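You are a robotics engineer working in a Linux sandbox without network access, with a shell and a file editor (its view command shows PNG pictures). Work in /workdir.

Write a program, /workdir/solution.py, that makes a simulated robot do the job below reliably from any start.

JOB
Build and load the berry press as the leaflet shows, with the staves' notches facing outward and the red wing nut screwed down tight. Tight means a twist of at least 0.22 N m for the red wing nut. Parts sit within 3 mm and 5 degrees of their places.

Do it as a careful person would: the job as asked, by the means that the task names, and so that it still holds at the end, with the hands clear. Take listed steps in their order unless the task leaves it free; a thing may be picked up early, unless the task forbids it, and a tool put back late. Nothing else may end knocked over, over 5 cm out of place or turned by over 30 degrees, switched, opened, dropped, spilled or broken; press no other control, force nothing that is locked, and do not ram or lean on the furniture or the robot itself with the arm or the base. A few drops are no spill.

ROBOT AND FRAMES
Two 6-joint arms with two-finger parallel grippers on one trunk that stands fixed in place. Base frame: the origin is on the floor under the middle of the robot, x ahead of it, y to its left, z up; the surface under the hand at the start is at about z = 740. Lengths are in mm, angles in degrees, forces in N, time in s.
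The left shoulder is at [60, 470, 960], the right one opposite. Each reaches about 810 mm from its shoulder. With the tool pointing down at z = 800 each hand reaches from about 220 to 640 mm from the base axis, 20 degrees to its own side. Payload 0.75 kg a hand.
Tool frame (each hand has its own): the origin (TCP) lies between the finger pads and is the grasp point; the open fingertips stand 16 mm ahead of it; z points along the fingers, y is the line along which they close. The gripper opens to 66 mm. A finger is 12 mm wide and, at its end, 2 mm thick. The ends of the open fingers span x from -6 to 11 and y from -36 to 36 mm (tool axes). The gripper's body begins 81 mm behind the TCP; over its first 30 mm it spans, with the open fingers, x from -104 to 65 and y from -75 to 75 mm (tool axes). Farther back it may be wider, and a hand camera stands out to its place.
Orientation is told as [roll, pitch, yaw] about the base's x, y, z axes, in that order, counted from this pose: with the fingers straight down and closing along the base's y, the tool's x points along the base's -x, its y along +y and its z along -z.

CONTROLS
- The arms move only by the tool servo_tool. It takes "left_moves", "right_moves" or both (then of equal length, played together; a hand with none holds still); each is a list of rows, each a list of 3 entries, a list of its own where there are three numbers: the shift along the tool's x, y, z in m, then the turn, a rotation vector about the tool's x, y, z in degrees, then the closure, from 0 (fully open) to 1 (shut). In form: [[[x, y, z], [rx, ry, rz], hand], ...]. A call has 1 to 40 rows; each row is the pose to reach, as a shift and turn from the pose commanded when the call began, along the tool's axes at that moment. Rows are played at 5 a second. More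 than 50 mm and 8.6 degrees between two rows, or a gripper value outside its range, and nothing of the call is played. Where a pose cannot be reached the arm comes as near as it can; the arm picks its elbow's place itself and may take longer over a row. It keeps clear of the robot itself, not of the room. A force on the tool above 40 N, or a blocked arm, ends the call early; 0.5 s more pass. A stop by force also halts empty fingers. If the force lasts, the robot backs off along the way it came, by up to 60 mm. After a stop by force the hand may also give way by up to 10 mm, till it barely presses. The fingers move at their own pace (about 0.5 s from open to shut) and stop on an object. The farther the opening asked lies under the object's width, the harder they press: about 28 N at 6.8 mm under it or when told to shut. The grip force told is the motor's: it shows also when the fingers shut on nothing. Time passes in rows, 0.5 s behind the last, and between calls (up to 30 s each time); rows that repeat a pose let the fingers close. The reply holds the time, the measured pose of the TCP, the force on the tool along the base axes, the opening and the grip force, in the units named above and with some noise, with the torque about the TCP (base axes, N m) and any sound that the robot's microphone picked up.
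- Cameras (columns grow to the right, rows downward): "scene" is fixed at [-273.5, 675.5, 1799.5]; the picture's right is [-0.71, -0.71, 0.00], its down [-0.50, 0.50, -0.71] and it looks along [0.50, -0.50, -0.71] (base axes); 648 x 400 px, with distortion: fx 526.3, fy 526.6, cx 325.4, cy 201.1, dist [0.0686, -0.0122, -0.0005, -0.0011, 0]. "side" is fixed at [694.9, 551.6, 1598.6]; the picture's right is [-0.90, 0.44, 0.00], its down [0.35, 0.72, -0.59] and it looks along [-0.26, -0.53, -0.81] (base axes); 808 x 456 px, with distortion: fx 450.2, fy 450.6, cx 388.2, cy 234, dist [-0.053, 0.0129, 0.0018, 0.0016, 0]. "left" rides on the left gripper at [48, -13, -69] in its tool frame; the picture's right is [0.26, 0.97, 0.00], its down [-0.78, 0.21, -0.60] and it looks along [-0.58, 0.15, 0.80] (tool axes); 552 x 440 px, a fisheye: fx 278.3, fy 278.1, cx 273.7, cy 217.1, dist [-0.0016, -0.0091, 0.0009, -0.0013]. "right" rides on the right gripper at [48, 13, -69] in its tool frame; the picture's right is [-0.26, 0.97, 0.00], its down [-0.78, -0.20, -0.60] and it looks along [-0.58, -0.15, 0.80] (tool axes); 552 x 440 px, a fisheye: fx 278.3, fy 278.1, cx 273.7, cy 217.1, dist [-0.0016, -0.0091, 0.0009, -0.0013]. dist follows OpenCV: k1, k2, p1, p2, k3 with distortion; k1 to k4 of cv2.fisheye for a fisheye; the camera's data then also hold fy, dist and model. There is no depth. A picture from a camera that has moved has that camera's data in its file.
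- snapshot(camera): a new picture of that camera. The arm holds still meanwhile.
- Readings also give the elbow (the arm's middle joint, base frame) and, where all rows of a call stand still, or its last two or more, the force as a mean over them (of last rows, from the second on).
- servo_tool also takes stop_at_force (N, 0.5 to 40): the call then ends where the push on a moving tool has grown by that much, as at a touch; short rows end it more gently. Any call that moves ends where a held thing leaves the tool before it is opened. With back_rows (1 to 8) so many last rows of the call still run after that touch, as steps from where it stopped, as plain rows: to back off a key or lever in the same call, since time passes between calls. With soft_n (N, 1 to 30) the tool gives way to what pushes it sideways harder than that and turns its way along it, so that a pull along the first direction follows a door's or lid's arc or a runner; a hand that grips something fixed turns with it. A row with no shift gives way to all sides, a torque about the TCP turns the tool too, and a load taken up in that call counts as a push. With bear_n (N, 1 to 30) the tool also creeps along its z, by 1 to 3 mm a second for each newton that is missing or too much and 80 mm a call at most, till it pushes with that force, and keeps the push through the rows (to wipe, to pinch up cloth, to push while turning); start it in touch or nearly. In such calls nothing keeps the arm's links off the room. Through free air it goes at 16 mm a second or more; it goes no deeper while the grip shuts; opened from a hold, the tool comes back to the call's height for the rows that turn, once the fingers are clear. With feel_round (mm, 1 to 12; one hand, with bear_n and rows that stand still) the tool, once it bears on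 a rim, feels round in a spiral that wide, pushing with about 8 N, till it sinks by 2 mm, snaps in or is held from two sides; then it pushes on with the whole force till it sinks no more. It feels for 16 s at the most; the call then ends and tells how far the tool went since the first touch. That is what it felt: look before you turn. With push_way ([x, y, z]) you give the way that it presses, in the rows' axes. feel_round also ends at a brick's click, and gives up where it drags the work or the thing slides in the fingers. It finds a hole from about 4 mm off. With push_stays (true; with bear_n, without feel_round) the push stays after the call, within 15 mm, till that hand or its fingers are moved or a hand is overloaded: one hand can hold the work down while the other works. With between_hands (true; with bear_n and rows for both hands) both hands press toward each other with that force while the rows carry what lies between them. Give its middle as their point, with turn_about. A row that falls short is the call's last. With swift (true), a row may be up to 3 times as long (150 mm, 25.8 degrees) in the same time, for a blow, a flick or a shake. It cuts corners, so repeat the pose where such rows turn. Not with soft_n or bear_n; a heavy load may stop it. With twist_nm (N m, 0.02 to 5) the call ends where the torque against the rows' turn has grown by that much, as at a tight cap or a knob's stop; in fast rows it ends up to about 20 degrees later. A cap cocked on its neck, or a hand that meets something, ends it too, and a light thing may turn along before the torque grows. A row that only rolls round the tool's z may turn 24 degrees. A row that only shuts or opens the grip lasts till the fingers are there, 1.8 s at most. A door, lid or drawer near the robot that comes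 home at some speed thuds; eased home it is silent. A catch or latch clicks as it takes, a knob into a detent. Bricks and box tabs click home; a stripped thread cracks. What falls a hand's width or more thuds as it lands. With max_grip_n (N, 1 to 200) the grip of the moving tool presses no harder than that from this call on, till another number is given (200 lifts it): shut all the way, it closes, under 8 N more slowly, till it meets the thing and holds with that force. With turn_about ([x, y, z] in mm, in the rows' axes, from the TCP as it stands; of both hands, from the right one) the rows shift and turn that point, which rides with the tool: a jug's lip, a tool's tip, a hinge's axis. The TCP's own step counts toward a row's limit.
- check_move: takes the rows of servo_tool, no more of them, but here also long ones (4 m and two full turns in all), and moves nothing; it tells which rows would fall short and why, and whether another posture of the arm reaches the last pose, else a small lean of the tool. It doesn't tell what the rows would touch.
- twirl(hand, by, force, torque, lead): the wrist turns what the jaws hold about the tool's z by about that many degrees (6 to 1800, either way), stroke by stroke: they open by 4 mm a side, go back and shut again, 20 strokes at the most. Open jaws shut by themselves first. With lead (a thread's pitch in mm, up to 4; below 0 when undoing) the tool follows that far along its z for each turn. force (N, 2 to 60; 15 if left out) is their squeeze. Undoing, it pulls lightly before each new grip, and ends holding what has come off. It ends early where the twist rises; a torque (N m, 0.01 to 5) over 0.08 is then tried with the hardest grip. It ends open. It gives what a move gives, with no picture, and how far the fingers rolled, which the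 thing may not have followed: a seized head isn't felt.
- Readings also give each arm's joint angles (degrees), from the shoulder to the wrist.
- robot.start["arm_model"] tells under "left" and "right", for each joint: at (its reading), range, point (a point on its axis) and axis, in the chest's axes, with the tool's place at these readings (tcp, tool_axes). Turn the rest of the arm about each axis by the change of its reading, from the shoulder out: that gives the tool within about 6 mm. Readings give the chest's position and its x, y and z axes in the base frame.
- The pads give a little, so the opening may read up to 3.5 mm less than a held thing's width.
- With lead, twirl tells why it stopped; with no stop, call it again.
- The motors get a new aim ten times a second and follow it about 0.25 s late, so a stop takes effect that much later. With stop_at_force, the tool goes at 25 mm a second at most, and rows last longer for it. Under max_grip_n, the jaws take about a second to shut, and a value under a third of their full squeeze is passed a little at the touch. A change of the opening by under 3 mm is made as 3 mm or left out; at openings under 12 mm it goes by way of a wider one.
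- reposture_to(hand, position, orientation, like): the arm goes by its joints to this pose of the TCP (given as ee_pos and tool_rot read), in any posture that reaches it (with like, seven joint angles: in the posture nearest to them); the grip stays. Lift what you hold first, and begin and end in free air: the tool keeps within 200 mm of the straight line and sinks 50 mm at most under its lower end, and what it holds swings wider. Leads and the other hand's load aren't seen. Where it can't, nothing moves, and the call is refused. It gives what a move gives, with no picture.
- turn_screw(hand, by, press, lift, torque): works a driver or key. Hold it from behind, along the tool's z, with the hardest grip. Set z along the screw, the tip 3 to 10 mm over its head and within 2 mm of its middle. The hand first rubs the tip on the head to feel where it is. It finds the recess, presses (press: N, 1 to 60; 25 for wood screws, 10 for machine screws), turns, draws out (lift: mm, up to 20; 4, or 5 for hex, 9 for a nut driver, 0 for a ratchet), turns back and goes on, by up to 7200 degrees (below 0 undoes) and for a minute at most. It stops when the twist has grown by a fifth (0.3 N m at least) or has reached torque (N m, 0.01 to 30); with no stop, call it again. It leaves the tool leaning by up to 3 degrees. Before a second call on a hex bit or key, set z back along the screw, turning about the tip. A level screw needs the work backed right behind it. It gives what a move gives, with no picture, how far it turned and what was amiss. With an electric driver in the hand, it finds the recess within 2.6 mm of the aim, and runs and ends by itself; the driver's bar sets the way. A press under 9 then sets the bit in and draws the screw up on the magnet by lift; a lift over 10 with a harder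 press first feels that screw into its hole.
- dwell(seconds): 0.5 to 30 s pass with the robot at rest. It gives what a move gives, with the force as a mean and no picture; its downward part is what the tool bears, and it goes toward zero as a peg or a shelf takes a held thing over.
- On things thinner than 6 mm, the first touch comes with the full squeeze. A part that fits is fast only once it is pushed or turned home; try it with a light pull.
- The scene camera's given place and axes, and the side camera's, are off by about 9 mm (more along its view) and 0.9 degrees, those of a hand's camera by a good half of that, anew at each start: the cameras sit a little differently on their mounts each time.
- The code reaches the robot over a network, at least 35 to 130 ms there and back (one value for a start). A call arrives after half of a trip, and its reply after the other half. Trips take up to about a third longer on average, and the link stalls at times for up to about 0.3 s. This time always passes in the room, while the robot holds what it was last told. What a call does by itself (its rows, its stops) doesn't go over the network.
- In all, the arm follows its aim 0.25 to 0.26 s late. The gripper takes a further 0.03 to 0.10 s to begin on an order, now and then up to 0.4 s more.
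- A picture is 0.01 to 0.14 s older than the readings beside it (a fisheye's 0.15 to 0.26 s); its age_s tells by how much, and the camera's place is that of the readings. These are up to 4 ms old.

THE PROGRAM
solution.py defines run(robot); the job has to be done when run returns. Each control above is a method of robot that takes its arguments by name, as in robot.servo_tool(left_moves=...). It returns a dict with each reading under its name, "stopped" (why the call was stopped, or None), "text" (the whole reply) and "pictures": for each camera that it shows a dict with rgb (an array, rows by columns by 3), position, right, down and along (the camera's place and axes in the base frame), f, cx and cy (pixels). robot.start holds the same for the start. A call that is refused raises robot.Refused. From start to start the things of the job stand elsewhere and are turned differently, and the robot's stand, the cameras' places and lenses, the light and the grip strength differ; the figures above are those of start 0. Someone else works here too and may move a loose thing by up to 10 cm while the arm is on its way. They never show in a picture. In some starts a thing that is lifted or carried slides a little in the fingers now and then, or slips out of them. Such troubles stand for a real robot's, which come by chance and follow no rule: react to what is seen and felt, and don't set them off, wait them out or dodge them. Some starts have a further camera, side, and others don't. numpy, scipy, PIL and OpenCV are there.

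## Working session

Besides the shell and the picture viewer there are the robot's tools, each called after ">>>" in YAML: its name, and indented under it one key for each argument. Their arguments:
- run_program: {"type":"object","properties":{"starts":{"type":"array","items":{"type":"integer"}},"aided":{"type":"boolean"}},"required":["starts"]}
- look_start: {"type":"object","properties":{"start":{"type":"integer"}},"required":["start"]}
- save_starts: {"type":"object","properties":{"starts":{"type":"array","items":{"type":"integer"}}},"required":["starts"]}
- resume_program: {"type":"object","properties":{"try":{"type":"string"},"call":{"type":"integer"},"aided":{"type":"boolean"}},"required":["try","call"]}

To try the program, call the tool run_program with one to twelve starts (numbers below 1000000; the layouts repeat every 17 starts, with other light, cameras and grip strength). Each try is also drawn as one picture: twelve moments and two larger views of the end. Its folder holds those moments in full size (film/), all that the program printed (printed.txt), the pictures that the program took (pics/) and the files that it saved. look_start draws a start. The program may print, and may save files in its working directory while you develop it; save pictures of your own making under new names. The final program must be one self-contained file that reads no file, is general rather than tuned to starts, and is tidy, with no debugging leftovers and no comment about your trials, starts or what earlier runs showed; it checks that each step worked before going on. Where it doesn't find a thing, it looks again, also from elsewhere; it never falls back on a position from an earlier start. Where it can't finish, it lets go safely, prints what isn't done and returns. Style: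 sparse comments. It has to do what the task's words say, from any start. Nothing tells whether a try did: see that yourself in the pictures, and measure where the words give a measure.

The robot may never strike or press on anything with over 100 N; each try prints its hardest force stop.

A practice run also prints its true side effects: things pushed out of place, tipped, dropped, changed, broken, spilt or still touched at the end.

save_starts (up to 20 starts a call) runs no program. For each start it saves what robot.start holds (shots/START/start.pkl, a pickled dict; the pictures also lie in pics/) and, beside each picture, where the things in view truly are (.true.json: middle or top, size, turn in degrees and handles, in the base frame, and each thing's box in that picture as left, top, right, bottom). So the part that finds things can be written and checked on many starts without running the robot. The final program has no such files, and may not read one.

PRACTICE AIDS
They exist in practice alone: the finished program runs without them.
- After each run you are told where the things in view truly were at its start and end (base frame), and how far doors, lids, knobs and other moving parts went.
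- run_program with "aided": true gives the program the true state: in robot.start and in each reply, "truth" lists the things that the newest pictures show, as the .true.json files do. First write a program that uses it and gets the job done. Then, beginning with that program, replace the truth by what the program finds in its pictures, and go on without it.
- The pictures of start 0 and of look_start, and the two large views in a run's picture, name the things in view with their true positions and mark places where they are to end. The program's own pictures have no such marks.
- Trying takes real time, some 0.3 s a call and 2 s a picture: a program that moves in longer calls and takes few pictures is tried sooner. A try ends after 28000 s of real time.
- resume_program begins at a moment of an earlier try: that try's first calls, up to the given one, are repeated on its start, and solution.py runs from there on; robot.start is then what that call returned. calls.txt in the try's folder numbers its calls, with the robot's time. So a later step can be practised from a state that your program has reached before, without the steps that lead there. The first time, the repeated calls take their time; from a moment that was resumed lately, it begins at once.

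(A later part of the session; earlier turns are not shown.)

```bash
cd /workdir && cat src/60_hands.py
```

```text
# ---------------------------------------------------------------- handling

GENTLE = (7, 3)
NUDGE = 3.0


class Snagged(Exception):
    """The held part can't go on into its seat as it is."""


class Handler(Planner):
    rack_known = False

    def roomy(self, arm, T):
        return self.relief().room(apply(T, hand_cloud(arm.side, OPEN))) >= 7.5

    def pick(self, thing, arm, grasp, T, rise):
        """Looks at a part from just behind the grasp and takes it; False if it isn't as expected."""
        kind, twist = thing.kind, inv(thing.T) @ T
        hover = T @ grasp.T @ pose(z=-BACK)
        opening = OPEN if abs(wrap(yaw_of(twist), kind.period)) > 1 else grasp.opening
        wide = OPEN if self.roomy(arm, hover) else opening
        if abs(arm.width - wide) > 4:
            arm.open(wide)
        self.travel(arm, hover)
        if not self.sight(arm, thing) or max(gap(T, thing.T @ twist)) > 12:
            thing.failures[arm.side, grasp] += 0.5
            return False
        if thing.amiss and thing.seat.play and not thing.seat.rejects(inv(self.base) @ thing.T):
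            log('fine after all', kind.name, thing.seat.error(inv(self.base) @ thing.T), true_error(self, thing))  #D
            thing.amiss = False
            return False
        goal = thing.T @ twist @ grasp.entry
        near = goal @ pose(z=-28)
        arm.closure = 1 - opening / OPEN
        arm.follow(arm.line(goal @ pose(z=-38)) + arm.line(near, goal @ pose(z=-38)))
        arm.settle(near, within=1.2)
        arm.move(goal, GENTLE)
        arm.settle(goal, within=1.8)
        arm.close(200)
        log('gripped', arm.width, grasp.width, arm.squeeze, change(goal, arm.tool))  #D
        if kind is STAVE and 12 < arm.width < 15:
            arm.open(17)
            arm.move(shifted(arm.tool, 5 * EZ), GENTLE)
            arm.close(200)
            log('gripped again', arm.width, change(goal, arm.tool))  #D
        if not -4.5 < arm.width - grasp.width < 3.5:
            thing.failures[arm.side, grasp] += 1
            self.release(arm, opening)
            return False
        arm.held, arm.grasp, arm.grip, arm.girth = thing, grasp, inv(grasp.T), arm.width
        thing.seat, thing.amiss = None, False
        arm.move(shifted(arm.tool, rise * EZ), GENTLE, rest=0)
        return True

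    def sight(self, arm, thing):
        """Measures a part's pose from near by; False if it isn't there."""
        kind = thing.kind
        mates = [t for t in self.of(kind) if norm(t.T[:3, 3] - thing.T[:3, 3]) < 110 and bool(t.seat) == bool(thing.seat)]
        doubt = (1.5, 1.5, 0.5, 1, 1, 3) if thing.seat else (1.5, 1.5, 0, 1, 1, 2) if kind is STAVE else (6, 6, 0, 0, 0, 6)
        view, bodies = self.look(arm, {t: doubt for t in mates}, bool(thing.seat), 26)
        if kind is STAVE and not self.rack_known:
            self.rack_known = True
            self.flip_staves()
            flipped = self.look(arm, {t: doubt for t in mates}, False, 26, arm.view(view.pic))[1]
            log('rack', [round(sum(b[t].score for t in mates), 1) for b in (bodies, flipped)])  #D
            if sum(flipped[t].score - bodies[t].score for t in mates) > 0:
                return False
            self.flip_staves()
        good = merit(view, bodies[thing])
        log('sight', kind.name, 'score %.2f merit %.2f' % (bodies[thing].score, good), bodies[thing].d, change(arm.tool, view.tool))  #D
        if bodies[thing].score < 0.35 or (good < 0.08 and not thing.seat):
            if not thing.seat:
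                self.find(thing)
            return False
        arm.adopt(view)
        thing.T = bodies[thing].T
        return True

    def flip_staves(self):
        for thing in self.of(STAVE):
            thing.T = thing.T @ pose(yaw=180)

    def aim(self, arm, goal, seat, reach=6):
        """Looks at the held part and its seat; returns the tool pose that puts the one in the other."""
        if not seat:
            self.look(arm)
            return goal @ inv(arm.grip)
        doubts = {t: (0.7, 0.7, 0.5, 0.7, 0.7, 1) for t in self.things if t.seat and seat.kind not in (BAG, STAVE)}
        if not self.register(arm, doubts, reach):
            self.find_base()
            raise Snagged
        arm.bias = 0.8 * arm.bias + 0.2 * arm.offset
        if arm.askew:
            raise Snagged
        return goal @ inv(arm.grip)

    def align(self, arm, goal, seat, height):
        """Steadies the held part that high over its goal, by eye; returns the tool pose at the goal."""
        for _ in range(3):
            T = goal @ inv(arm.grip)
            arm.settle(lean_to_reach(arm.side, shifted(T, height * EZ), arm.grip[:3, 3]), arm.grip[:3, 3], 0.7 if seat else 3)
            if not seat:
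                break
            T = self.aim(arm, goal, seat)
            d = arm.miss(shifted(T, height * EZ), arm.grip[:3, 3])
            log('gate', d)  #D
            if norm(d[:2]) < 1.1 and norm(d[3:]) < 2.2:
                break
        return T

    def present(self, arm, goal, seat, stray):
        """Brings the held part to rest just over the mouth of its seat; returns the tool pose under it at the goal's level."""
        depth, start, gate = 2, goal, 4
        if seat:
            frame, gate = self.base @ seat.at, 8 if seat.narrow else 4
            depth, start, goal = seat.depth, *(frame @ shift @ inv(frame) @ goal for shift in (seat.aside, seat.mouth @ pose(*stray)))
        self.travel(arm, lean_to_reach(arm.side, shifted(start @ inv(arm.grip), (depth + 16) * EZ), arm.grip[:3, 3]))
        T = self.aim(arm, goal, seat, 16)
        over, low = (lean_to_reach(arm.side, shifted(T, (depth + h) * EZ), arm.grip[:3, 3]) for h in (14, gate))
        arm.follow(arm.line(over) + arm.line(low, over), GENTLE)
        return self.align(arm, goal, seat, depth + gate)

    @staticmethod
    def sink(arm, T, height, most=np.inf):
        """Lowers the held part straight down to that height over its goal; returns the height it has reached."""
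        arm.move(shifted(arm.tool, max(arm.miss(T, arm.grip[:3, 3])[2] + height, -most) * EZ), CREEP, rest=1)
        log('sunk to', height, arm.miss(T, arm.grip[:3, 3]), arm.force)  #D
        return -arm.miss(T, arm.grip[:3, 3])[2]

    def creep(self, arm, T, height):
        """Lowers the held part in small steps, and keeps it on its line."""
        for _ in range(int((-arm.miss(T, arm.grip[:3, 3])[2] - height) / 3) + 2):
            reached = self.sink(arm, T, height, 3)
            if reached < height + 1:
                break
            arm.steer(shifted(T, reached * EZ), arm.grip[:3, 3], 0.7)

    def lower(self, arm, goal, seat, stray):
        """Takes the held part down to its goal."""
        if seat and seat.play and max(gap(arm.tool @ arm.grip, goal)) < 12:
            return self.bed(arm, goal, seat, NUDGE)
        T = self.present(arm, goal, seat, stray)
        grip = arm.grip
        if not seat:
            if not any(self.sink(arm, T, -2) < limit for limit in (1.5, 12)):
                raise Snagged
            return
        if seat.narrow:
            self.creep(arm, T, seat.depth - 1)
        for height in seat.stages:
            reached = self.sink(arm, T, height)
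            if reached > height + 7:
                raise Snagged
            if seat.narrow:
                self.look(arm)
                if gap(grip, arm.grip)[1] > 5:
                    raise Snagged
            if seat.narrow and seat.play:
                arm.steer(shifted(T, reached * EZ), arm.grip[:3, 3], 0.9)
        if seat.play and not seat.fall:
            self.bed(arm, goal, seat, min(seat.stages) - 1)
        elif not any(self.sink(arm, T, seat.fall - 2) < seat.fall + limit for limit in (1.5, 4.5)):
            raise Snagged

    def bed(self, arm, goal, seat, height):
        """The last millimetres into a seat that doesn't guide the part."""
        T = self.align(arm, goal, seat, height)
        height = self.sink(arm, T, 0.5)
        if height > 4.5:
            raise Snagged
        arm.settle(shifted(T, height * EZ), arm.grip[:3, 3], 0.8)

    def put(self, arm, goal, seat, stray=(0, 0)):
        """Sets the held part down; where it hangs, backs off and returns False."""
        thing = arm.held
        try:
            self.lower(arm, goal, seat, stray)
        except Snagged:
            log('SNAGGED', gap(inv(arm.grasp.T), arm.grip))  #D
            arm.sag, low = SAG, apply(arm.tool @ arm.grip, thing.kind.shape.skin(4))[:, 2].min()
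            arm.move(shifted(arm.tool, max(0, goal[2, 3] + clearance(seat) + 5 - low) * EZ), GENTLE)
            return False
        thing.T, thing.seat = goal, seat
        self.release(arm, min(arm.width + 6, arm.grasp.opening + 2) if thing.kind is BAG else arm.grasp.opening + 2)
        if seat:
            self.inspect(arm, thing)
        return True

    def set_aside(self, arm):
        """Puts the held part on a free spot of the table."""
        kind, relief, home = arm.held.kind, self.relief(arm.held), SHOULDER[arm.side]
        grasp = copy(arm.grasp)
        grasp.T = inv(arm.grip)
        for T in self.spots(kind, relief, lambda p: norm(p - arm.tool[:3, 3]) + 3 * abs(norm((p - home)[:2]) - 430)):
            cost, goal = station(arm.side, kind, T, grasp, relief, clearance(None))
            if cost < 4 + (gap(grasp.T, arm.grasp.T)[1] / 20) ** 2:
                return self.put(arm, goal, None)
        return False

    def release(self, arm, opening):
        arm.ease()
        arm.open(opening)
        hover = arm.tool @ pose(z=-BACK)
        arm.move(hover, (10, 3), rest=0)
        if self.roomy(arm, hover):
            arm.open()

    def inspect(self, arm, thing):
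        """Measures how a part and its mate sit in their seats, and marks those that have to be set again."""
        pic = arm.picture()
        view, bodies = self.look(arm, {thing: (2, 2, 3, 3, 3, 3)}, True, 12, arm.view(pic))
        error = thing.seat.error(inv(self.base) @ bodies[thing].T)
        log('PLACED', thing.kind.name, 'score %.2f' % bodies[thing].score, error)  #D
        mates = [thing]
        if thing.seat.play and error[2] < 4:
            mates = [t for t in self.of(thing.kind) if t.seat]
            for t in mates:
                t.T = pose(*t.T[:2, 3], TABLE + t.seat.at[2, 3], yaw_of(t.T))
            view, bodies = self.look(arm, {t: (2, 2, 0, 0, 0, 3) for t in mates}, True, 12, arm.view(pic))
        arm.adopt(view)
        for t in mates:
            if t is thing or bodies[t].score > 0.55:
                t.T = bodies[t].T
                t.amiss = t.seat.rejects(inv(self.base) @ t.T)
            log('seated' if t is thing else 'mate', t.kind.name, 'score %.2f' % bodies[t].score, t.seat.error(inv(self.base) @ t.T), 'AMISS' * t.amiss, true_error(self, t))  #D

    def recover(self, arm):
        """After a move that was cut short: lifts the hand clear, and finds the part again if it has fallen."""
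        thing = arm.held
        dropped = thing and arm.width < arm.girth / 2
        log('RECOVER', thing and thing.kind.name, 'held' * bool(arm.held), 'dropped' * bool(dropped), arm.tool[:3, 3], arm.width)  #D
        arm.sync()
        if dropped:
            thing.T, arm.held = pose(*(arm.tool @ arm.grip)[:2, 3], thing.kind.level, yaw_of(arm.tool @ arm.grip)), None
        elif not arm.held:
            arm.open(max(arm.width, 14))
        arm.move(lean_to_reach(arm.side, shifted(arm.tool, 30 * EZ), np.zeros(3)), GENTLE)
        if dropped:
            arm.move(lean_to_reach(arm.side, shifted(arm.tool, 40 * EZ), np.zeros(3)))
            arm.open()
            self.find(thing)
```

```bash
cd /workdir && cat src/70_job.py src/40_arm.py
```

```text
# ---------------------------------------------------------------- the job

TURNING = Grasp((0, 0, 15), 0, 0, 33.2, 16, pad=(0, 0, 8))
PITCH, SEATED, TWIST = 2.3, 181.2, 0.35
ROLL, RISE = 168.0, 26.0


class Builder(Handler):
    def draw_base(self):
        for _ in range(8):
            side, shift, hindrances = self.better_place()
            log('base at', offset(self.base), 'awkward', self.awkwardness(self.base[:3, 3]), 'shift', side, shift)  #D
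            if shift is None:
                return
            if hindrances:
                self.carry(self.clearing(hindrances[0], shift), hindrances[0].kind)
                continue
            arm, T = self.arms[side], self.rim_grasp(side, shift)
            self.travel(arm, T @ pose(z=-60))
            if not self.check_base(arm):
                self.find_base()
                continue
            arm.open(15)
            arm.move(T @ pose(z=-24))
            arm.settle(T @ pose(z=-20), within=1)
            arm.move(T, CREEP)
            arm.close(200)
            log('rim', change(T, arm.tool))  #D
            self.drag(arm, shift)
            arm.open(13)
            arm.sag = SAG
            arm.move(arm.tool @ pose(z=-70))
            arm.open()
            if not self.place_base(arm):
                self.find_base()

    def drag(self, arm, shift):
        """Draws the base by its rim, keeping the fingers from climbing out."""
        start, moved = arm.tool, np.zeros(3)
        aim = shifted(start, -10 * EZ)
        for _ in range(20):
            if norm(shift - moved) < 5 or arm.width < 2:
                break
            last, aim = aim, shifted(aim, (shift - moved) * min(1, 20 / norm(shift - moved)))
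            arm.sag = SAG
            try:
                arm.follow(arm.line(aim, last), (3, 2), rest=0)
                aim = shifted(aim, np.clip(0.5 * (arm.force[2] - 1), -5, 5) * EZ)
            except Slipped:
                aim = shifted(start, change(start, arm.tool)[:3] * [1, 1, 0] - 8 * EZ)
            moved = change(start, arm.tool)[:3] * [1, 1, 0]
            log('drag', change(start, arm.tool), change(arm.tool, aim)[:3], arm.width, arm.force)  #D
        arm.sag = SAG
        arm.follow([joints(arm.side, shifted(start, moved))], CREEP)
        self.base = shifted(self.base, moved)

    def carry(self, move, kind):
        if not move:
            raise Unfinished('no way was found to move the ' + kind.name)
        thing, arm, grasp, T, goal, seat = move
        log('move', arm.side, GRASPS[kind].index(grasp), 'lean %.0f' % lean_of(T @ grasp.T @ DOWN), T[:3, 3], goal[:3, 3], bool(seat))  #D
        base, rise = self.base, clearance(thing.seat)
        if seat and seat.play and thing.seat is seat:
            goal, rise = min((goal @ pose(yaw=a) for a in range(0, 360, kind.period)), key=lambda G: gap(G, T)[1]), NUDGE
        for attempt in range(8):
            try:
                if not arm.held and (attempt or not self.pick(thing, arm, grasp, T, rise)):
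                    return
                if attempt > 4 or (seat and (arm.askew or self.base is not base)):
                    done = self.set_aside(arm)
                else:
                    done = self.put(arm, goal, seat, polar(135 * attempt, 1.2 * (attempt > 0))[:2])
                if done:
                    return
            except Slipped:
                self.recover(arm)
            thing.failures[arm.side, grasp] += 0.5
        raise Unfinished('the ' + kind.name + ' could not be put down')

    def fill(self, seats):
        """Fills seats of one kind, the farthest first, and sets again what sits badly."""
        kind, resets = seats[0].kind, Counter()
        seats = sorted(seats, key=lambda s: -norm((self.base @ s.at)[:3, 3] - SHOULDER['left']))
        for _ in range(14 + 3 * len(seats)):
            done = [t.seat for t in self.of(kind) if t.seat and (not t.amiss or resets[t.seat] > 2)]
            seat = next((s for s in seats if s not in done), None)
            if seat is None:
                return
            there = [t for t in self.of(kind) if t.seat is seat]
            resets[seat] += len(there)
            self.carry(self.plan(there or [t for t in self.of(kind) if t.seat not in seats[:seats.index(seat)]], seat), kind)
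        raise Unfinished('the ' + kind.name + ' would not go into its place')

    def hub(self, arm, nut):
        """The tool's pose on the nut that leaves the wrist the longest stroke."""
        poses = [pose(*self.base[:2, 3], nut.T[2, 3], yaw_of(nut.T) + a) @ TURNING.T for a in (0, 180)]
        return min(poses, key=lambda T: (joints(arm.side, T)[5] - arm.offset[5] + ROLL) % 360)

    def sight_nut(self, arm, nut):
        """Measures how high the nut stands on the spindle and how it is turned."""
        pic, fits = arm.picture(), []
        for spin in (0, 60, -60):
            body = Body(NUT.parts, pose(*self.base[:2, 3], nut.T[2, 3], yaw_of(nut.T) + spin), (0.5, 0.5, 4, 1, 1, 20))
            swing(arm.view(pic), body, [[0], [0], span(6, 2), [0], [0], span(32, 4)])
            nut.T, expected = body.T, nut.T
            view, bodies = self.look(arm, {nut: (0.5, 0.5, 3, 1, 1, 6)}, True, 12, arm.view(pic))
            fits.append((bodies[nut].score, view, bodies[nut].T))
            nut.T = expected
            log('nut %.2f' % bodies[nut].score, offset(inv(self.base) @ bodies[nut].T), body.d[[2, 5]], bodies[nut].d[[2, 5]])  #D
            if bodies[nut].score > 0.45:
                break
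        _, view, nut.T = max(fits, key=lambda f: f[0])
        arm.adopt(view)

    def stroke(self, arm, nut):
        """Turns the nut on as far as the wrist goes; True if the twist has risen to the mark."""
        arm.roll(joints(arm.side, self.hub(arm, nut))[5] - (arm.q + arm.offset)[5], 23)
        self.sight_nut(arm, nut)
        goal = self.hub(arm, nut)
        spin = joints(arm.side, goal)[5] - (arm.q + arm.offset)[5]
        if abs(spin) > 5:
            arm.roll(spin, 23)
        arm.settle(goal @ pose(z=-RISE), within=1)
        arm.move(goal, GENTLE)
        arm.settle(goal, within=1)
        arm.close(200)
        start, tight = arm.q[5], False
        try:
            if abs(arm.width - TURNING.width) < 4:
                arm.roll(ROLL - start, 3 if nut.T[2, 3] < TABLE + SEATED + 4 else 12, twist_nm=TWIST)
        except Slipped as why:
            tight = 'torque' in str(why)
        log('stroke', arm.q[5] - start, arm.width, change(goal, arm.tool)[:3], arm.force, arm.reply[arm.side + '_wrist_torque'], tight)  #D
        nut.T = shifted(nut.T @ pose(yaw=start - arm.q[5]), PITCH * (start - arm.q[5]) / 360 * EZ)
        if not arm.synced:
            arm.sync()
        arm.ease()
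        arm.open(TURNING.opening)
        arm.move(shifted(arm.tool, RISE * EZ), (10, 3), rest=0)
        return tight

    def screw(self):
        nut, = self.of(NUT)
        arm = min(self.arms.values(), key=lambda arm: norm((self.base[:3, 3] - SHOULDER[arm.side])[:2]))
        arm.open(TURNING.opening)
        self.travel(arm, lean_to_reach(arm.side, self.hub(arm, nut) @ pose(z=-RISE), np.zeros(3)))
        stops = 0
        for _ in range(30):
            try:
                stops = (stops + 1) * (self.stroke(arm, nut) and nut.T[2, 3] < TABLE + SEATED + 4)
                if stops == 2:
                    self.sight_nut(arm, nut)  #D
                    return
            except Slipped:
                self.recover(arm)
        raise Unfinished('the wing nut would not come tight')

    def persist(self, step, *arguments):
        """Takes a step up again after a move of it was cut short."""
        for attempt in range(4):
            try:
                if attempt and self.busy:
                    self.recover(self.busy)
                    if self.busy.held and not self.set_aside(self.busy):
                        continue
                return step(*arguments)
            except Slipped as reason:
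                why = reason
        raise Unfinished('the arm was stopped: %s' % why)

    def build(self):
        for step in (self.survey, self.draw_base):
            if step.__name__ in self.__dict__.setdefault('passed', []): continue  #D
            self.persist(step)
            self.passed.append(step.__name__); mark(self, step.__name__)  #D
        for kind, seats in SEATS.items():
            self.persist(self.fill, seats)
            if kind is BOARD:
                self.of(HOOP)[0].amiss = True
                self.persist(self.fill, SEATS[HOOP])
            mark(self, seats[0].kind.name)  #D
        self.persist(self.screw)

    def leave(self):
        """Lets go of what is held and takes the hands away."""
        arm = self.busy
        for _ in range(3 if arm else 0):
            try:
                if arm.held:
                    arm.move(shifted(arm.tool, self.relief(arm.held).drop(apply(arm.tool @ arm.grip, arm.held.kind.shape.skin(4))) * -EZ), CREEP)
                    self.release(arm, arm.width + 8)
                return self.park(arm)
            except Slipped:
                arm.sync()
                arm.open(arm.width + 8)


def run(robot):
    builder = Builder(robot)
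    builder = revive(builder)  #D
    try:
        builder.build()
    except Unfinished as reason:
        print('Not finished:', reason)
    builder.leave()


# ---------------------------------------------------------------- arms

OPEN = 66.0
SAG = np.array([0, 1.05, 0.55, 0, 0, 0])
FRICTION = np.array([0.12, 0.75, 0.4, 0.15, 0.15, 0.15])
MOUNTS = {'left': motion(np.array([47.7, -12.55, -69.1, -31.169, -23.951, 72.437])),
          'right': motion(np.array([47.4, 12.55, -69.85, -25.687, -33.353, 100.797]))}
FAST, CARRY, SLOW, CREEP = (46, 8.2), (28, 7), (12, 4), (4, 2)


class Slipped(Exception):
    """A move was cut short, or a part left the fingers."""


class Arm:
    """One arm. Poses are true ones: the joints' offsets, sag and friction are allowed for here."""

    def __init__(self, robot, side):
        self.robot, self.side = robot, side
        self.mount, self.white = MOUNTS[side], np.zeros(3)
        self.offset = self.bias = self.way = np.zeros(6)
        self.sag, self.closure, self.command, self.synced = SAG, 0.0, None, False
        self.held = self.grasp = self.grip = self.girth = None
        self.note(robot.start)
        self.command = self.q

    def note(self, reply):
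        T = np.eye(4)
        T[:3, :3] = Rotation.from_euler('xyz', reply[self.side + '_tool_rot'], degrees=True).as_matrix()
        T[:3, 3] = reply[self.side + '_ee_pos']
        self.reply, self.q = reply, joints(self.side, T @ DOWN)
        self.width, self.squeeze = reply[self.side + '_gripper_width'], reply[self.side + '_grasp_force']
        self.force = np.array(reply[self.side + '_force'])

    @property
    def tool(self):
        return forward(self.side, self.q + self.offset)

    @property
    def askew(self):
        return gap(inv(self.grasp.T), self.grip)[1] > 12

    def sync(self):
        """Makes the commanded pose a known one."""
        T = forward(self.side, self.q - SAG) @ DOWN
        try:
            self.note(self.robot.reposture_to(hand=self.side, position=T[:3, 3].tolist(),
                                              orientation=Rotation.from_matrix(T[:3, :3]).as_euler('xyz', degrees=True).tolist()))
        except self.robot.Refused:
            return
        self.command, self.synced = joints(self.side, T @ DOWN), True

    def play(self, rows, command, **options):
        self.note(self.robot.servo_tool(**{self.side + '_moves': rows}, **options))
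        self.command = command
        if self.reply['stopped']:
            log('STOPPED', self.reply['stopped'])  #D
            why, self.command, self.synced = self.reply['stopped'], self.q - SAG / 2, False
            self.sag, self.way = SAG, np.zeros(6)
            raise Slipped(why)
        if 'out of reach' in self.reply['text']:
            log('SHORT', [l[:170] for l in self.reply['text'].split('\n') if 'out of reach' in l])  #D
            short = gap(forward(self.side, command + SAG), forward(self.side, self.q))[0]
            self.command, self.sag, self.way = self.q - SAG / 2, SAG, np.zeros(6)
            self.sync()
            if short > 14:
                raise Slipped('out of reach')

    def send(self, commands, **options):
        """Plays joint commands as rows, in as few calls as may be."""
        while commands:
            poses = [forward(self.side, q) for q in [self.command] + commands[:40]]
            n = (np.cumsum([gap(a, b)[1] for a, b in zip(poses, poses[1:])]) < 176).sum()
            steps = [offset(inv(poses[0]) @ T) for T in poses[1:n + 1]]
            self.play([[(d[:3] / 1000).tolist(), d[3:].tolist(), self.closure] for d in steps], commands[n - 1], **options)
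            commands = commands[n:]

    def roll(self, angle, pace, **options):
        calls = int(abs(angle) / min(39 * pace, 190)) + 1
        rows = [[[0, 0, 0], [0, 0, float(a)], self.closure] for a in np.linspace(0, angle / calls, int(abs(angle) / calls / pace) + 2)[1:]]
        for _ in range(calls):
            self.play(rows, self.command + [0, 0, 0, 0, 0, angle / calls], **options)

    def rows(self, path, pace):
        """Commands, a row apart, along a path of true joint angles; friction is led by its width."""
        q, line = self.q, [self.command]
        for goal in np.asarray(path) - self.offset:
            self.way = np.where(np.abs(goal - q) > 0.04, np.sign(goal - q), self.way)
            q = np.where(np.abs(goal - q) > 0.04, goal, q)
            end = q - self.sag + FRICTION * self.way
            line.extend(np.linspace(line[-1], end, int(np.abs(end - line[-1]).max() / 3) + 2)[1:])
        poses = [forward(self.side, q) for q in line]
        length = np.cumsum([0] + [max(np.divide(gap(a, b), pace)) + 1e-6 for a, b in zip(poses, poses[1:])])
        marks = np.linspace(0, length[-1], int(length[-1]) + 2)[1:]
        return list(np.transpose([np.interp(marks, length, column) for column in np.transpose(line)]))

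    def follow(self, path, pace=SLOW, rest=2, **options):
        rows = self.rows(path, pace)
        self.send(rows + rows[-1:] * rest, **options)
        sag = np.clip(self.q - self.command + FRICTION * self.way, SAG - 0.6, SAG + 0.6)
        self.sag = self.sag + (sag - self.sag) * [0.5, 1, 1, 0.3, 0.3, 0.3]

    def line(self, goal, start=None):
        """Joint angles along a straight move of the tool."""
        start = self.tool if start is None else start
        d = change(start, goal)
        steps = np.linspace(0, 1, int(norm(d[:3]) / 12) + 2)[1:]
        return [joints(self.side, shifted(pose(*start[:3, 3]) @ turn(d[3:] * s) @ pose(*-start[:3, 3]) @ start, d[:3] * s))
                for s in steps]

    def move(self, goal, pace=SLOW, **options):
        self.follow(self.line(goal), pace, **options)

    def miss(self, goal, point):
        return np.r_[apply(goal, point) - apply(self.tool, point), change(self.tool, goal)[3:]]

    def settle(self, goal, point=np.zeros(3), within=0.5):
        """Brings a point that rides with the tool to its place."""
        for _ in range(3):
            d = self.miss(goal, point)
            if norm(d[:2]) < 3.5 and abs(d[2]) < 2 and norm(d[3:5]) < 1.2:
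                break
            self.move(goal)
        self.steer(goal, point, within)

    def steer(self, goal, point, within):
        """Takes out what the point is off sideways, by the wrist, which has the least friction."""
        for _ in range(4):
            d = self.miss(goal, point)
            if norm(d[:2]) < within and abs(d[5]) < 0.8:
                break
            J = jacobian(self.side, self.q + self.offset)
            J[:3] += np.cross(np.radians(J[3:].T), self.tool[:3, :3] @ point).T
            weight = np.array([3, 3, 0.2, 0.3, 0.3, 1])
            dq = np.linalg.lstsq(J[:, 3:] * weight[:, None], d * weight, rcond=None)[0]
            self.way = self.way * [0, 0, 0, 1, 1, 1]
            self.follow([self.q + self.offset + np.r_[0, 0, 0, np.clip(dq, -2, 2)]], rest=1)
        log('settled', self.miss(goal, point))  #D

    def ease(self):
        """Takes the strain off the joints, where the hand is."""
        self.sag, self.way = SAG, np.zeros(6)
        self.send(self.rows([self.q + self.offset], SLOW))

    def open(self, width=OPEN):
        self.held, self.closure = None, 1 - min(width, OPEN) / OPEN
        for _ in range(3):
            try:
                return self.send([self.command] * 3, max_grip_n=200)
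            except Slipped:
                self.sync()

    def close(self, force):
        self.closure = 1.0
        self.send([self.command] * 3, max_grip_n=force)

    def picture(self):
        return self.robot.snapshot(camera=self.side)['pictures'][self.side]

    def view(self, pic=None, q=None, width=None):
        q = self.q if q is None else q
        view = View(pic or self.picture(), forward(self.side, q + self.offset), self.mount, self.white,
                    fingers(width or self.width, held=True, seen=0))
        view.side, view.q = self.side, q
        return view

    def adopt(self, view):
        """Takes the tool pose that a fit has found."""
        self.offset = joints(self.side, view.tool) - view.q

    def tune_camera(self, shots):
        """The table's colour, and the camera's place as the open fingers show it."""
        grid = np.mgrid[60:500:6, 20:200:6].reshape(2, -1).T
        samples = []
        for pic, q in shots:
            view = self.view(pic, q)
            P = view.on_level(grid, TABLE)
            u, v = grid[view.lens.inside(grid) & (P[:, 0] > 300) & (P[:, 0] < 620) & (np.abs(P[:, 1]) < 560)].T
            samples.append(np.log(pic['rgb'][v, u] + 10.0))
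        self.white = np.median(np.vstack(samples), 0)
        mean = dict(shots[0][0], rgb=np.mean([pic['rgb'] for pic, _ in shots], 0))
        fits = []
        for depth in (0, -6, 6):
            view, pair = View(mean, np.eye(4), MOUNTS[self.side] @ pose(z=depth), self.white), fingers(self.width)
            fit(view, pair, (4, 4, 4, 0.35, 0.35, 0.35), reach=36)
            fits.append((min(finger.score for finger in pair), view.camera))
        self.mount = max(fits, key=lambda f: f[0])[1]
        log(self.side, 'mount', change(MOUNTS[self.side], self.mount), [round(f[0], 2) for f in fits])  #D
```

```bash
cd /workdir && cat src/45_plan.py src/50_bench.py
```

```text
# ---------------------------------------------------------------- planning

class Grasp:
    """The tool's pose on a part, with the fingertip pads at a point of it."""

    def __init__(self, point, yaw, tilt, width, slack=12.0, cost=0.0, pad=(4, 0, 8), aside=(0, 0, 0)):
        self.pads = pose(*pad) @ DOWN @ turn(EY * -tilt)
        self.T = pose(*point, yaw) @ inv(self.pads)
        self.entry = pose(*aside) @ self.T
        self.width, self.opening, self.cost = width, min(width + slack, OPEN), cost


TILTS = (0, 12, -12, 24, -24, 35, -35, 40, -40, 45, -45)
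GRASPS = {
    STAVE: [Grasp((0, -2.7, 87.5), yaw, tilt, 8.6, 5.5, aside=(0, -1, 0)) for yaw in (0, 180) for tilt in TILTS]
    + [Grasp((0, y, z), yaw, tilt, 29, 7, 1.0) for y, z in ((-2, 88), (0, 83)) for yaw in (90, 270) for tilt in TILTS],
    BAG: [Grasp((x, -0.5, z), yaw, tilt, 36.5 - x * x / 200, 8, (x / 14) ** 2 + (z - 44) / 10)
          for x in (0, 19, -19, 24, -24) for z in (44, 50) for yaw in (0, 180) for tilt in TILTS],
    HOOP: [Grasp(polar(a, r, 11.5), a + yaw, tilt, width, 8, cost) for yaw in (90, 270) for tilt in TILTS[:5]
           for a, r, width, cost in [(0, 79.2, 24.5, 0)] + [(a, 70, 6, 1) for a in (36, 72, 108, 144)]]
    + [Grasp((84, 0, 11), yaw, tilt, 21, 10, 6) for yaw in (0, 180) for tilt in TILTS],
    BOARD: [Grasp((0, 1.5, 31), yaw, tilt, 15, 9) for yaw in range(0, 360, 30) for tilt in TILTS],
    BLOCK: [Grasp((0, 0, 26), 0, tilt, 56) for tilt in TILTS]
    + [Grasp((0, y, 26), 90, tilt, 24, 9, abs(y) / 20) for y in (0, 14, -14) for tilt in TILTS],
    PLATE: [Grasp((0, 0, 16), 0, tilt, 31.6, 16) for tilt in TILTS],
    NUT: [Grasp((0, 0, 15), 0, tilt, 33.2, 16) for tilt in TILTS]
    + [Grasp((0, 0, 16), yaw, tilt, 33.2, 16, 1.0) for yaw in (30, -30) for tilt in TILTS[:7]],
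}
BACK = 45.0


class Thing:
    def __init__(self, kind, T):
        self.kind, self.T, self.seat, self.amiss = kind, T, None, False
        self.failures = Counter()

    def points(self):
        return apply(self.T, self.kind.shape.skin(1.5))


class Relief:
    """The heights of all that stands on the table, widened by several margins."""

    CELL, CORNER, SIZE = 1.5, np.array([60.0, -900.0]), (600, 1200)
    MARGINS = (1.5, 3, 4.5, 7.5, 12, 18)

    def __init__(self, points):
        heights = np.full(self.SIZE, TABLE - 20, np.float32)
        np.maximum.at(heights, self.cells(points), points[:, 2])
        discs = [cv2.getStructuringElement(cv2.MORPH_ELLIPSE, (int(2 * m / self.CELL) + 1,) * 2) for m in self.MARGINS]
        self.levels = [cv2.dilate(heights, disc) + m / 2 for m, disc in zip(self.MARGINS, discs)]

    def cells(self, P):
        return tuple(np.clip((P[:, :2] - self.CORNER) / self.CELL, 0, np.subtract(self.SIZE, 1)).astype(int).T)

    def drop(self, P):
        """How far the points can sink before they meet something."""
        return (P[:, 2] - np.maximum(self.levels[0][self.cells(P)], TABLE)).min()

    def room(self, P):
        """The widest margin that all the points keep."""
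        cells, room = self.cells(P), 0.0
        for margin, level in zip(self.MARGINS, self.levels):
            if (P[:, 2] <= level[cells]).any():
                break
            room = margin
        return room


def forearm(side, q):
    """Points along the underside of the forearm."""
    T = pose(*SHOULDER[side], q[0]) @ turn(EY * q[1]) @ pose(*UPPER) @ turn(EY * q[2])
    return apply(T, [(20, y, z) for y in (-20, 0, 20) for z in range(100, 320, 20)]) - 15 * EZ


def reachable(side, T):
    w = wrist(side, T)
    if norm(w) > REACH or norm(w[:2]) < 170 or w[0] < 70:
        return False
    q = joints(side, T)
    return abs(q[3]) < 80 and 15 < q[4] < 120 and abs(q[5]) < 166


def leeway(side, T):
    """How far the hand keeps from the platform that the arms stand on."""
    return (apply(T, hand_cloud(side, OPEN)[::4])[:, ::2] - PLATFORM).max(1).min()


def lean_to_reach(side, T, point):
    """The pose, tipped toward the shoulder about a point of the tool as far as the arm's length needs."""
    pivot, axis = pose(*apply(T, point)), unit(np.cross(wrist(side, T), EZ))
    for angle in np.arange(0, 40, 0.5):
        leaned = pivot @ turn(axis * angle) @ inv(pivot) @ T
        if norm(wrist(side, leaned)) <= REACH:
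            break
    return leaned


def rate(side, T, opening, relief, rise):
    """What it costs to have the fingers open at a pose, come there from behind and rise from there; inf if it can't be."""
    lean, stretch = lean_of(T @ DOWN), norm(wrist(side, shifted(T, rise * EZ)))
    if lean > 65 or stretch > REACH or not reachable(side, T):
        return np.inf
    P, q = apply(T, hand_cloud(side, opening)), joints(side, T)
    overhead = relief.room(forearm(side, q))
    if P[:, 2].min() < TABLE + 2 or P[:len(HANDS[side].skin(7)), 2].min() < TABLE + 12 or overhead < 7.5:
        return np.inf
    room, free = relief.room(P), min(leeway(side, T), leeway(side, T @ pose(z=-BACK)))
    for back in (15, 30, BACK) if room and lean > 1 else ():
        room = min(room, relief.room(P - back * T[:3, 2]))
    if not room or free < 0:
        return np.inf
    strain = max(0, stretch - 562) / 14 + (q[5] / 200) ** 2 + max(0, 30 - q[4]) / 10
    return 9 / room + (lean / 30) ** 2 + strain + max(0, 20 - free) / 4 + (18 - overhead) / 2


def station(side, kind, T, grasp, relief, rise, period=None):
    """The best way to hold a part at a pose, among those that its symmetry allows: cost and the part's pose."""
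    poses = [T @ pose(yaw=a) for a in range(0, 360, period or kind.period)]
    return min(((rate(side, P @ grasp.T, grasp.opening, relief, rise), P) for P in poses), key=lambda option: option[0])


def skewed(side, kind, T, grasp, relief, rise):
    """The best way to take a loose block askew, so that the closing fingers turn it square."""
    poses = [(abs(a) / 8, T @ pose(yaw=a + b)) for a in (15, -15, 28, -28) for b in (0, 180)]
    return min(((extra + rate(side, P @ grasp.T, OPEN, relief, rise), P) for extra, P in poses), key=lambda option: option[0])


def route(side, start, goal, cloud, point, relief, lowest):
    """Joint angles from one tool pose up, over all that is in the way and down to another."""
    def raised(T, level):
        for _ in range(3):
            T = lean_to_reach(side, shifted(T, EZ * max(0, level - apply(T, cloud)[:, 2].min())), point)
        return T

    def column(T, level):
        low = apply(T, cloud)[:, 2].min()
        return [T] + [raised(T, z) for z in np.arange(level, low, -12)[::-1]]

    def free(T):
        return leeway(side, T) > 10 and relief.room(np.vstack([apply(T, cloud), forearm(side, joints(side, T))])) >= 12

    def drawn_in(T):
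        w = wrist(side, T) * [1, 1, 0]
        return shifted(T, unit(w) * min(0, 340 - norm(w)))

    for stops in ([start, goal], [start, drawn_in(start), drawn_in(goal), goal]):
        Q = [joints(side, T) for T in stops]
        Q = np.vstack([np.linspace(a, b, int(np.abs((b - a) * [3, 3, 3, 1, 1, 0.5]).max() / 6) + 2) for a, b in zip(Q, Q[1:])])
        line = [forward(side, q) for q in Q]
        levels = np.array([next((z for z in range(lowest, 1010, 22) if free(raised(T, z))), 1010) for T in line])
        if levels.max() < 1010:
            break
        log('NO FREE ROUTE', len(stops))  #D
    levels = maximum_filter1d(levels, 7)
    levels = np.minimum(np.maximum.accumulate(levels), np.maximum.accumulate(levels[::-1])[::-1])
    over = [raised(T, z) for T, z in zip(line, levels)]
    return [joints(side, T) for T in column(start, levels[0]) + over + column(goal, levels[-1])[::-1]]


# ---------------------------------------------------------------- the bench

class Seat:
    """A place on the press: its pose on the base and the depth to which it holds a part.

    The part comes from `aside` to the `mouth` and goes down by `stages`; in a `narrow` seat it is watched at each.
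    It slides home by itself from the height `fall`. Where the seat doesn't guide it, `play` is how far off it may end.
    """

    def __init__(self, kind, at, depth, stages, aside=(0, 0), mouth=(0, 0), narrow=False, fall=0.0, play=None):
        self.kind, self.at, self.depth, self.stages = kind, at, depth, stages
        self.aside, self.mouth, self.narrow, self.fall, self.play = pose(*aside), pose(*mouth), narrow, fall, play

    def error(self, T):
        """How far a part at this pose on the base is from its place, along and about the seat's axes."""
        T = inv(self.at) @ T
        spin = wrap(yaw_of(T), self.kind.period) * (self.kind not in (PLATE, NUT))
        return np.r_[apply(T, self.kind.middle) - self.kind.middle, lean_of(T), spin]

    def rejects(self, T):
        d = self.error(T)
        return bool(d[2] > 4 or (abs(d[4]) > 3.3 and self.kind is not STAVE) or (self.play and norm(d[:2]) > self.play))


LOAD, THREAD = FLOOR + 62, 195.0
SEATS = {
    BAG: [Seat(BAG, pose(yaw=a) @ pose(y=29.5, z=FLOOR), 17.5, [7.5], (0, 12), play=2.2) for a in (0, 180)],
    STAVE: [Seat(STAVE, pose(yaw=a) @ pose(y=62.7, z=FLOOR), 17.5, [7.5], (0, 8)) for a in range(0, 360, 36)],
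    HOOP: [Seat(HOOP, pose(z=FLOOR + 77.6), 18, [8], fall=7, play=1.7)],
    BOARD: [Seat(BOARD, pose(yaw=a) @ pose(y=27.5, z=LOAD), 33, [29, 24, 18], (0, 12), (0, -1.6), narrow=True, play=2.2)
            for a in (0, 180)],
    BLOCK: [Seat(BLOCK, pose(yaw=a) @ pose(x=24, z=LOAD + 13.7), 27, [17, 6], (10, 0), (2, 0), play=2.2) for a in (0, 180)],
    PLATE: [Seat(PLATE, pose(z=LOAD + 49.7), SPINDLE_TOP - LOAD - 49.7, [49, 43, 30], narrow=True)],
    NUT: [Seat(NUT, pose(z=THREAD), SPINDLE_TOP - THREAD, [11], narrow=True, fall=3)],
}
SWEEPS = ([(-5, 250, -5), (25, 250, -5), (55, 270, -5), (55, 470, 8), (25, 470, 8), (-5, 470, 8)],
          [(-20, 380, 0), (10, 360, 0), (40, 360, 0), (70, 400, 0), (40, 520, 15), (10, 520, 15), (10, 210, -15), (40, 210, -15)])
ARM_DOUBT = (4, 4, 3, 0.6, 0.6, 0.6)
PLAY = {BAG: (2.5, 1, 2.5, 1.5, 4, 5), HOOP: (2.5, 0.7, 2.5, 4, 5, 2.5)}


class Unfinished(Exception):
    pass


class Bench:
    """What is known of the table, and the ways to look at it and to move over it."""

    def __init__(self, robot):
        self.arms = {side: Arm(robot, side) for side in SHOULDER}
        self.base = self.front = self.busy = None
        self.things, self.fixtures, self.walls = [], [], np.zeros((0, 3))

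    def of(self, kind):
        return [thing for thing in self.things if thing.kind is kind]

    def relief(self, *without):
        press = apply(self.base, np.vstack([BASE.skin(1.5), SPINDLE.skin(1.5), SPOUT.skin(1.5)]))
        loose = [thing.points() for thing in self.things + self.fixtures if thing not in without]
        return Relief(np.vstack([press, self.walls + 330 * EZ] + loose))

    @staticmethod
    def outlook(side, angle, radius, tilt, z=1030):
        angle *= -np.sign(SHOULDER[side][1])
        return pose(*(SHOULDER[side] + polar(angle, radius))[:2], z, angle) @ turn(EY * -tilt) @ DOWN

    def cloud(self, arm):
        """Points of the hand and its load in the tool's frame, and the lowest of them."""
        if arm.held:
            shape = arm.held.kind.shape
            return np.vstack([hand_cloud(arm.side, round(arm.width)), apply(arm.grip, shape.skin(4))]), arm.grip[:3, 3]
        return hand_cloud(arm.side, round(arm.width)), np.array([4.0, 0, 16])

    def travel(self, arm, goal):
        if self.busy not in (None, arm):
            self.park(self.busy)
        self.busy = arm
        if not arm.synced:
            arm.sync()
        path = route(arm.side, arm.tool, goal, *self.cloud(arm), self.relief(arm.held), 780 if arm.held else 825)
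        arm.sag = SAG
        arm.follow(path + np.linspace(0, arm.offset - arm.bias, len(path)), CARRY if arm.held else FAST)
        arm.offset = arm.bias
        log('arrived', change(goal, arm.tool))  #D

    def park(self, arm):
        self.busy = None
        goal = self.outlook(arm.side, -10, 260, 0, 1060)
        if self.base is None:
            arm.follow([joints(arm.side, goal)], FAST, 0)
        else:
            self.travel(arm, goal)
        self.busy = None

    def sweep(self, arm, goals):
        shots = []
        for goal in goals:
            if self.base is None:
                arm.follow([joints(arm.side, goal)], FAST)
            else:
                self.travel(arm, goal)
            shots.append((arm.picture(), arm.q))
        self.park(arm)
        return shots

    def closeups(self, side):
        """Tool poses from which an arm sees the base from as near as it can."""
        for aslant in (-25, 25):
            yaw = heading(self.base[:3, 3] - SHOULDER[side]) + aslant
            reach = (self.base[:3, 3] - polar(yaw, 110) - SHOULDER[side]) * [1, 1, 0]
            p = SHOULDER[side] + unit(reach) * min(norm(reach), 590)
            yield lean_to_reach(side, pose(*p[:2], 985, yaw) @ DOWN, np.zeros(3))

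    def tune_arms(self, shots):
        base, offsets = calibrate([arm.view(*shot) for arm in shots for shot in shots[arm]])
        if base is not None:
            self.base = base
            for arm in shots:
                arm.offset = arm.bias = offsets[arm.side]
            log('base', offset(base), offsets)  #D

    def survey(self):
        """Looks the table over, tunes cameras and arms on the base, and notes where the parts are."""
        for arm in self.arms.values():
            arm.sync()
            self.park(arm)
        shots = {arm: [] for arm in self.arms.values()}
        for places in SWEEPS:
            for arm in shots:
                shots[arm] += self.sweep(arm, [self.outlook(arm.side, *place) for place in places])
                arm.tune_camera(shots[arm])
            self.tune_arms(shots)
            if self.base is None:
                continue
            for arm in shots:
                shots[arm] += self.sweep(arm, self.closeups(arm.side))
            self.tune_arms(shots)
            views = [arm.view(*shot) for arm in shots for shot in shots[arm]]
            self.front, self.walls, self.things, self.fixtures = table_front(views), walls(views), [], []
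            log('front', self.front)  #D
            if min([self.gather(views, kind) for kind in (HOOP, STAVE, BAG, NUT, PLATE, BLOCK, BOARD)]) > 0.3:
                break
        if self.base is None:
            raise Unfinished('the press base was not found')

    def overlooks(self, p):
        """Arms and tool poses from which a point of the table and its surroundings can be seen."""
        side = min(SHOULDER, key=lambda side: norm(p - SHOULDER[side]))
        reach, inward = (p - SHOULDER[side])[:2], -np.sign(SHOULDER[side][1])
        for aslant, short in ((0, 70), (14, 150), (-14, 150), (0, 0)):
            radius = np.clip(norm(reach) - short, 210, 470)
            tilt = np.clip((norm(reach) - short - radius) / 6, -15, 20)
            yield self.arms[side], self.outlook(side, np.clip(inward * heading(reach) + aslant, -30, 70), radius, tilt)

    def find(self, thing):
        """Looks for a part that isn't where it was thought to be: first near that place, then all over the table."""
        kind, p, views = thing.kind, thing.T[:3, 3], []
        log('LOST', kind.name, p)  #D
        self.things.remove(thing)
        ghost = Thing(kind, thing.T)
        tours = [[place] for place in self.overlooks(p)]
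        tours += [[(arm, self.outlook(side, *place)) for place in sweep] for sweep in SWEEPS for side, arm in self.arms.items()]
        for tour in tours:
            self.fixtures.append(ghost)
            for arm, goal in tour:
                self.travel(arm, goal)
                views.append(arm.view())
            self.fixtures.remove(ghost)
            if self.gather(views[-len(tour):], kind, 0.2 if tour is tours[-1] else 0.3):
                self.things[-1].failures = thing.failures
                return
        raise Unfinished('the ' + kind.name + ' was not found again')

    def check_base(self, arm):
        view, bodies = self.look(arm, press=True, reach=20)
        if view.score > 0.5:
            arm.adopt(view)
        return view.score > 0.5

    def place_base(self, arm):
        """Measures where the base has been shifted to, and takes along what is seated on it; False if it isn't seen."""
        pic, steady, fits = arm.picture(), (1, 1, 3, 0.5, 0.5, 0.3), []
        found = sight_base(arm.view(pic), steady, yaw_of(self.base))
        load = [(t.kind.shape, inv(self.base) @ t.T) for t in self.things if t.seat]
        for spin in span(18, 9):
            view, body = arm.view(pic), Body(PRESS + load, (found[1] if found else self.base) @ pose(yaw=spin), (8, 8, 0, 0, 0, 3))
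            fit(view, [body], steady, 24)
            fits.append((view, body))
        view, body = max(fits, key=lambda f: f[1].score)
        log('place base %.2f' % body.score, bool(found), change(self.base, body.T))  #D
        show(view, {'press': body})  #D
        if body.score < (0.42 if load else 0.63):
            return False
        for thing in self.things:
            thing.T = body.T @ inv(self.base) @ thing.T if thing.seat else thing.T
        self.base = body.T
        arm.adopt(view)
        return True

    def find_base(self):
        for arm, goal in self.overlooks(self.base[:3, 3]):
            self.travel(arm, goal)
            if self.place_base(arm):
                return
        raise Unfinished('the press base was not found again')

    def vacant(self, kind, body):
        """Whether a body that was seen can be a further part, going by the ones that are known."""
        p, eye = apply(body.T, kind.middle), body.view.camera[:3, 3]
        if any(np.linalg.norm((t.points() - p)[:, :2], axis=1).min() < 8 for t in self.things):
            return False
        known = [(t.kind.shape, t.T, 1) for t in self.things]
        explained = covered(eye, eye + 3 * (apply(body.T @ kind.parts[0][1], kind.shape.skin(6)) - eye), known).mean()
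        return explained < 0.5 and norm((p - self.base[:3, 3])[:2]) > 80 and p[0] > self.front - 50

    def gather(self, views, kind, least=0.2):
        """Adds the missing parts of a kind that the views show; returns the least merit among them."""
        merits = [1.0]
        for group, fixture, shifts in ((STAVE_ROWS, RACK, span(88, 44)), (BAG_PAIR, TRAY, [0])):
            best = group.shape is kind.shape and not self.of(kind) and spot_group(views, group, shifts)
            if best and best.merit > least:
                facing = best.T @ pose(yaw=180 * (best.T[0, 1] > 0))
                self.things += [Thing(kind, facing @ at) for _, at in group.parts]
                self.fixtures.append(Thing(fixture, best.T))
                merits.append(best.merit)
                log('group', group.name, offset(best.T), best.merit)  #D
        if len(self.of(kind)) < len(SEATS[kind]):
            for body in sorted((body for view in views for body in spot(view, kind)), key=lambda b: -b.merit):
                if len(self.of(kind)) < len(SEATS[kind]) and body.merit > least and self.vacant(kind, body):
                    self.things.append(Thing(kind, body.T))
                    merits.append(body.merit)
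                    log('found', kind.name, offset(body.T), body.merit)  #D
        return min(merits) * (len(self.of(kind)) == len(SEATS[kind]))

    @staticmethod
    def feel_grip(arm, view):
        """Measures how the part sits in the fingers: much as before, unless the picture speaks against that."""
        play = np.array(PLAY.get(arm.held.kind, (2.5, 0.7, 2.5, 1.5, 5, 2.5)))
        droop, twist = (span(2 * s, 2) if s > 3 else [0] for s in play[3::2])
        kept, slid = (Body(arm.held.kind.parts, arm.grip, share * play, held=True, pivot=arm.grasp.pads) for share in (0.25, 1))
        swing(view, slid, [span(6, 2), [0], span(6, 2), droop, span(12, 1.5), twist])
        fit(view, [slid], reach=6)
        fit(view, [kept], reach=3)
        log('grip %.2f %.2f' % (kept.score, slid.score), (slid if slid.score > kept.score + 0.03 else kept).d)  #D
        arm.grip = slid.T if slid.score > kept.score + 0.03 else kept.T

    def look(self, arm, doubts=None, press=False, reach=14, view=None):
        """Fits the press and the doubted things to a picture, and to a new one the held part; returns the view and the bodies."""
        fresh, view, doubts = not view, view or arm.view(), doubts or {}
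        near = {'oak': 'tan' if press or arm.held else 'glossy oak', 'berry': 'pale berry', 'walnut': 'pale walnut'}
        view.masks.update({colour: view.mask(shade) for colour, shade in near.items()})
        if arm.held and fresh:
            self.feel_grip(arm, view)
        bodies = {'press': Body(PRESS, self.base, seen=press)}
        for thing in self.things:
            if thing is arm.held:
                bodies[thing] = Body(thing.kind.parts, arm.grip, held=True)
            elif norm(thing.T[:3, 3] - view.camera[:3, 3]) < 330 or thing in doubts:
                middle = pose(*apply(thing.T, thing.kind.middle), yaw_of(thing.T))
                bodies[thing] = Body(thing.kind.parts, thing.T, doubts.get(thing, 0), pivot=middle, seen=thing in doubts)
        fit(view, list(bodies.values()), ARM_DOUBT, reach)
        show(view, bodies)  #D
        return view, bodies

    def register(self, arm, doubts=None, reach=16):
        """Measures where the hand is over the press, searching round the expected place; False if the press isn't there."""
        views = [self.look(arm, doubts, True, reach)[0]]
        for shift in sorted(product(span(24, 12), span(24, 12), [0]), key=norm):
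            if views[-1].score > 0.43:
                break
            view = arm.view(views[0].pic)
            view.tool = shifted(view.tool, shift)
            views.append(self.look(arm, doubts, True, 16, view)[0])
        views[0].score += 0.1
        view = max(views, key=lambda view: view.score)
        log('aim %.2f' % (view.score - 0.1 * (view is views[0])), 'TRIES %d' % len(views) if len(views) > 1 else '', change(arm.tool, view.tool))  #D
        if view.score > 0.33:
            arm.adopt(view)
        return view.score > 0.33
```

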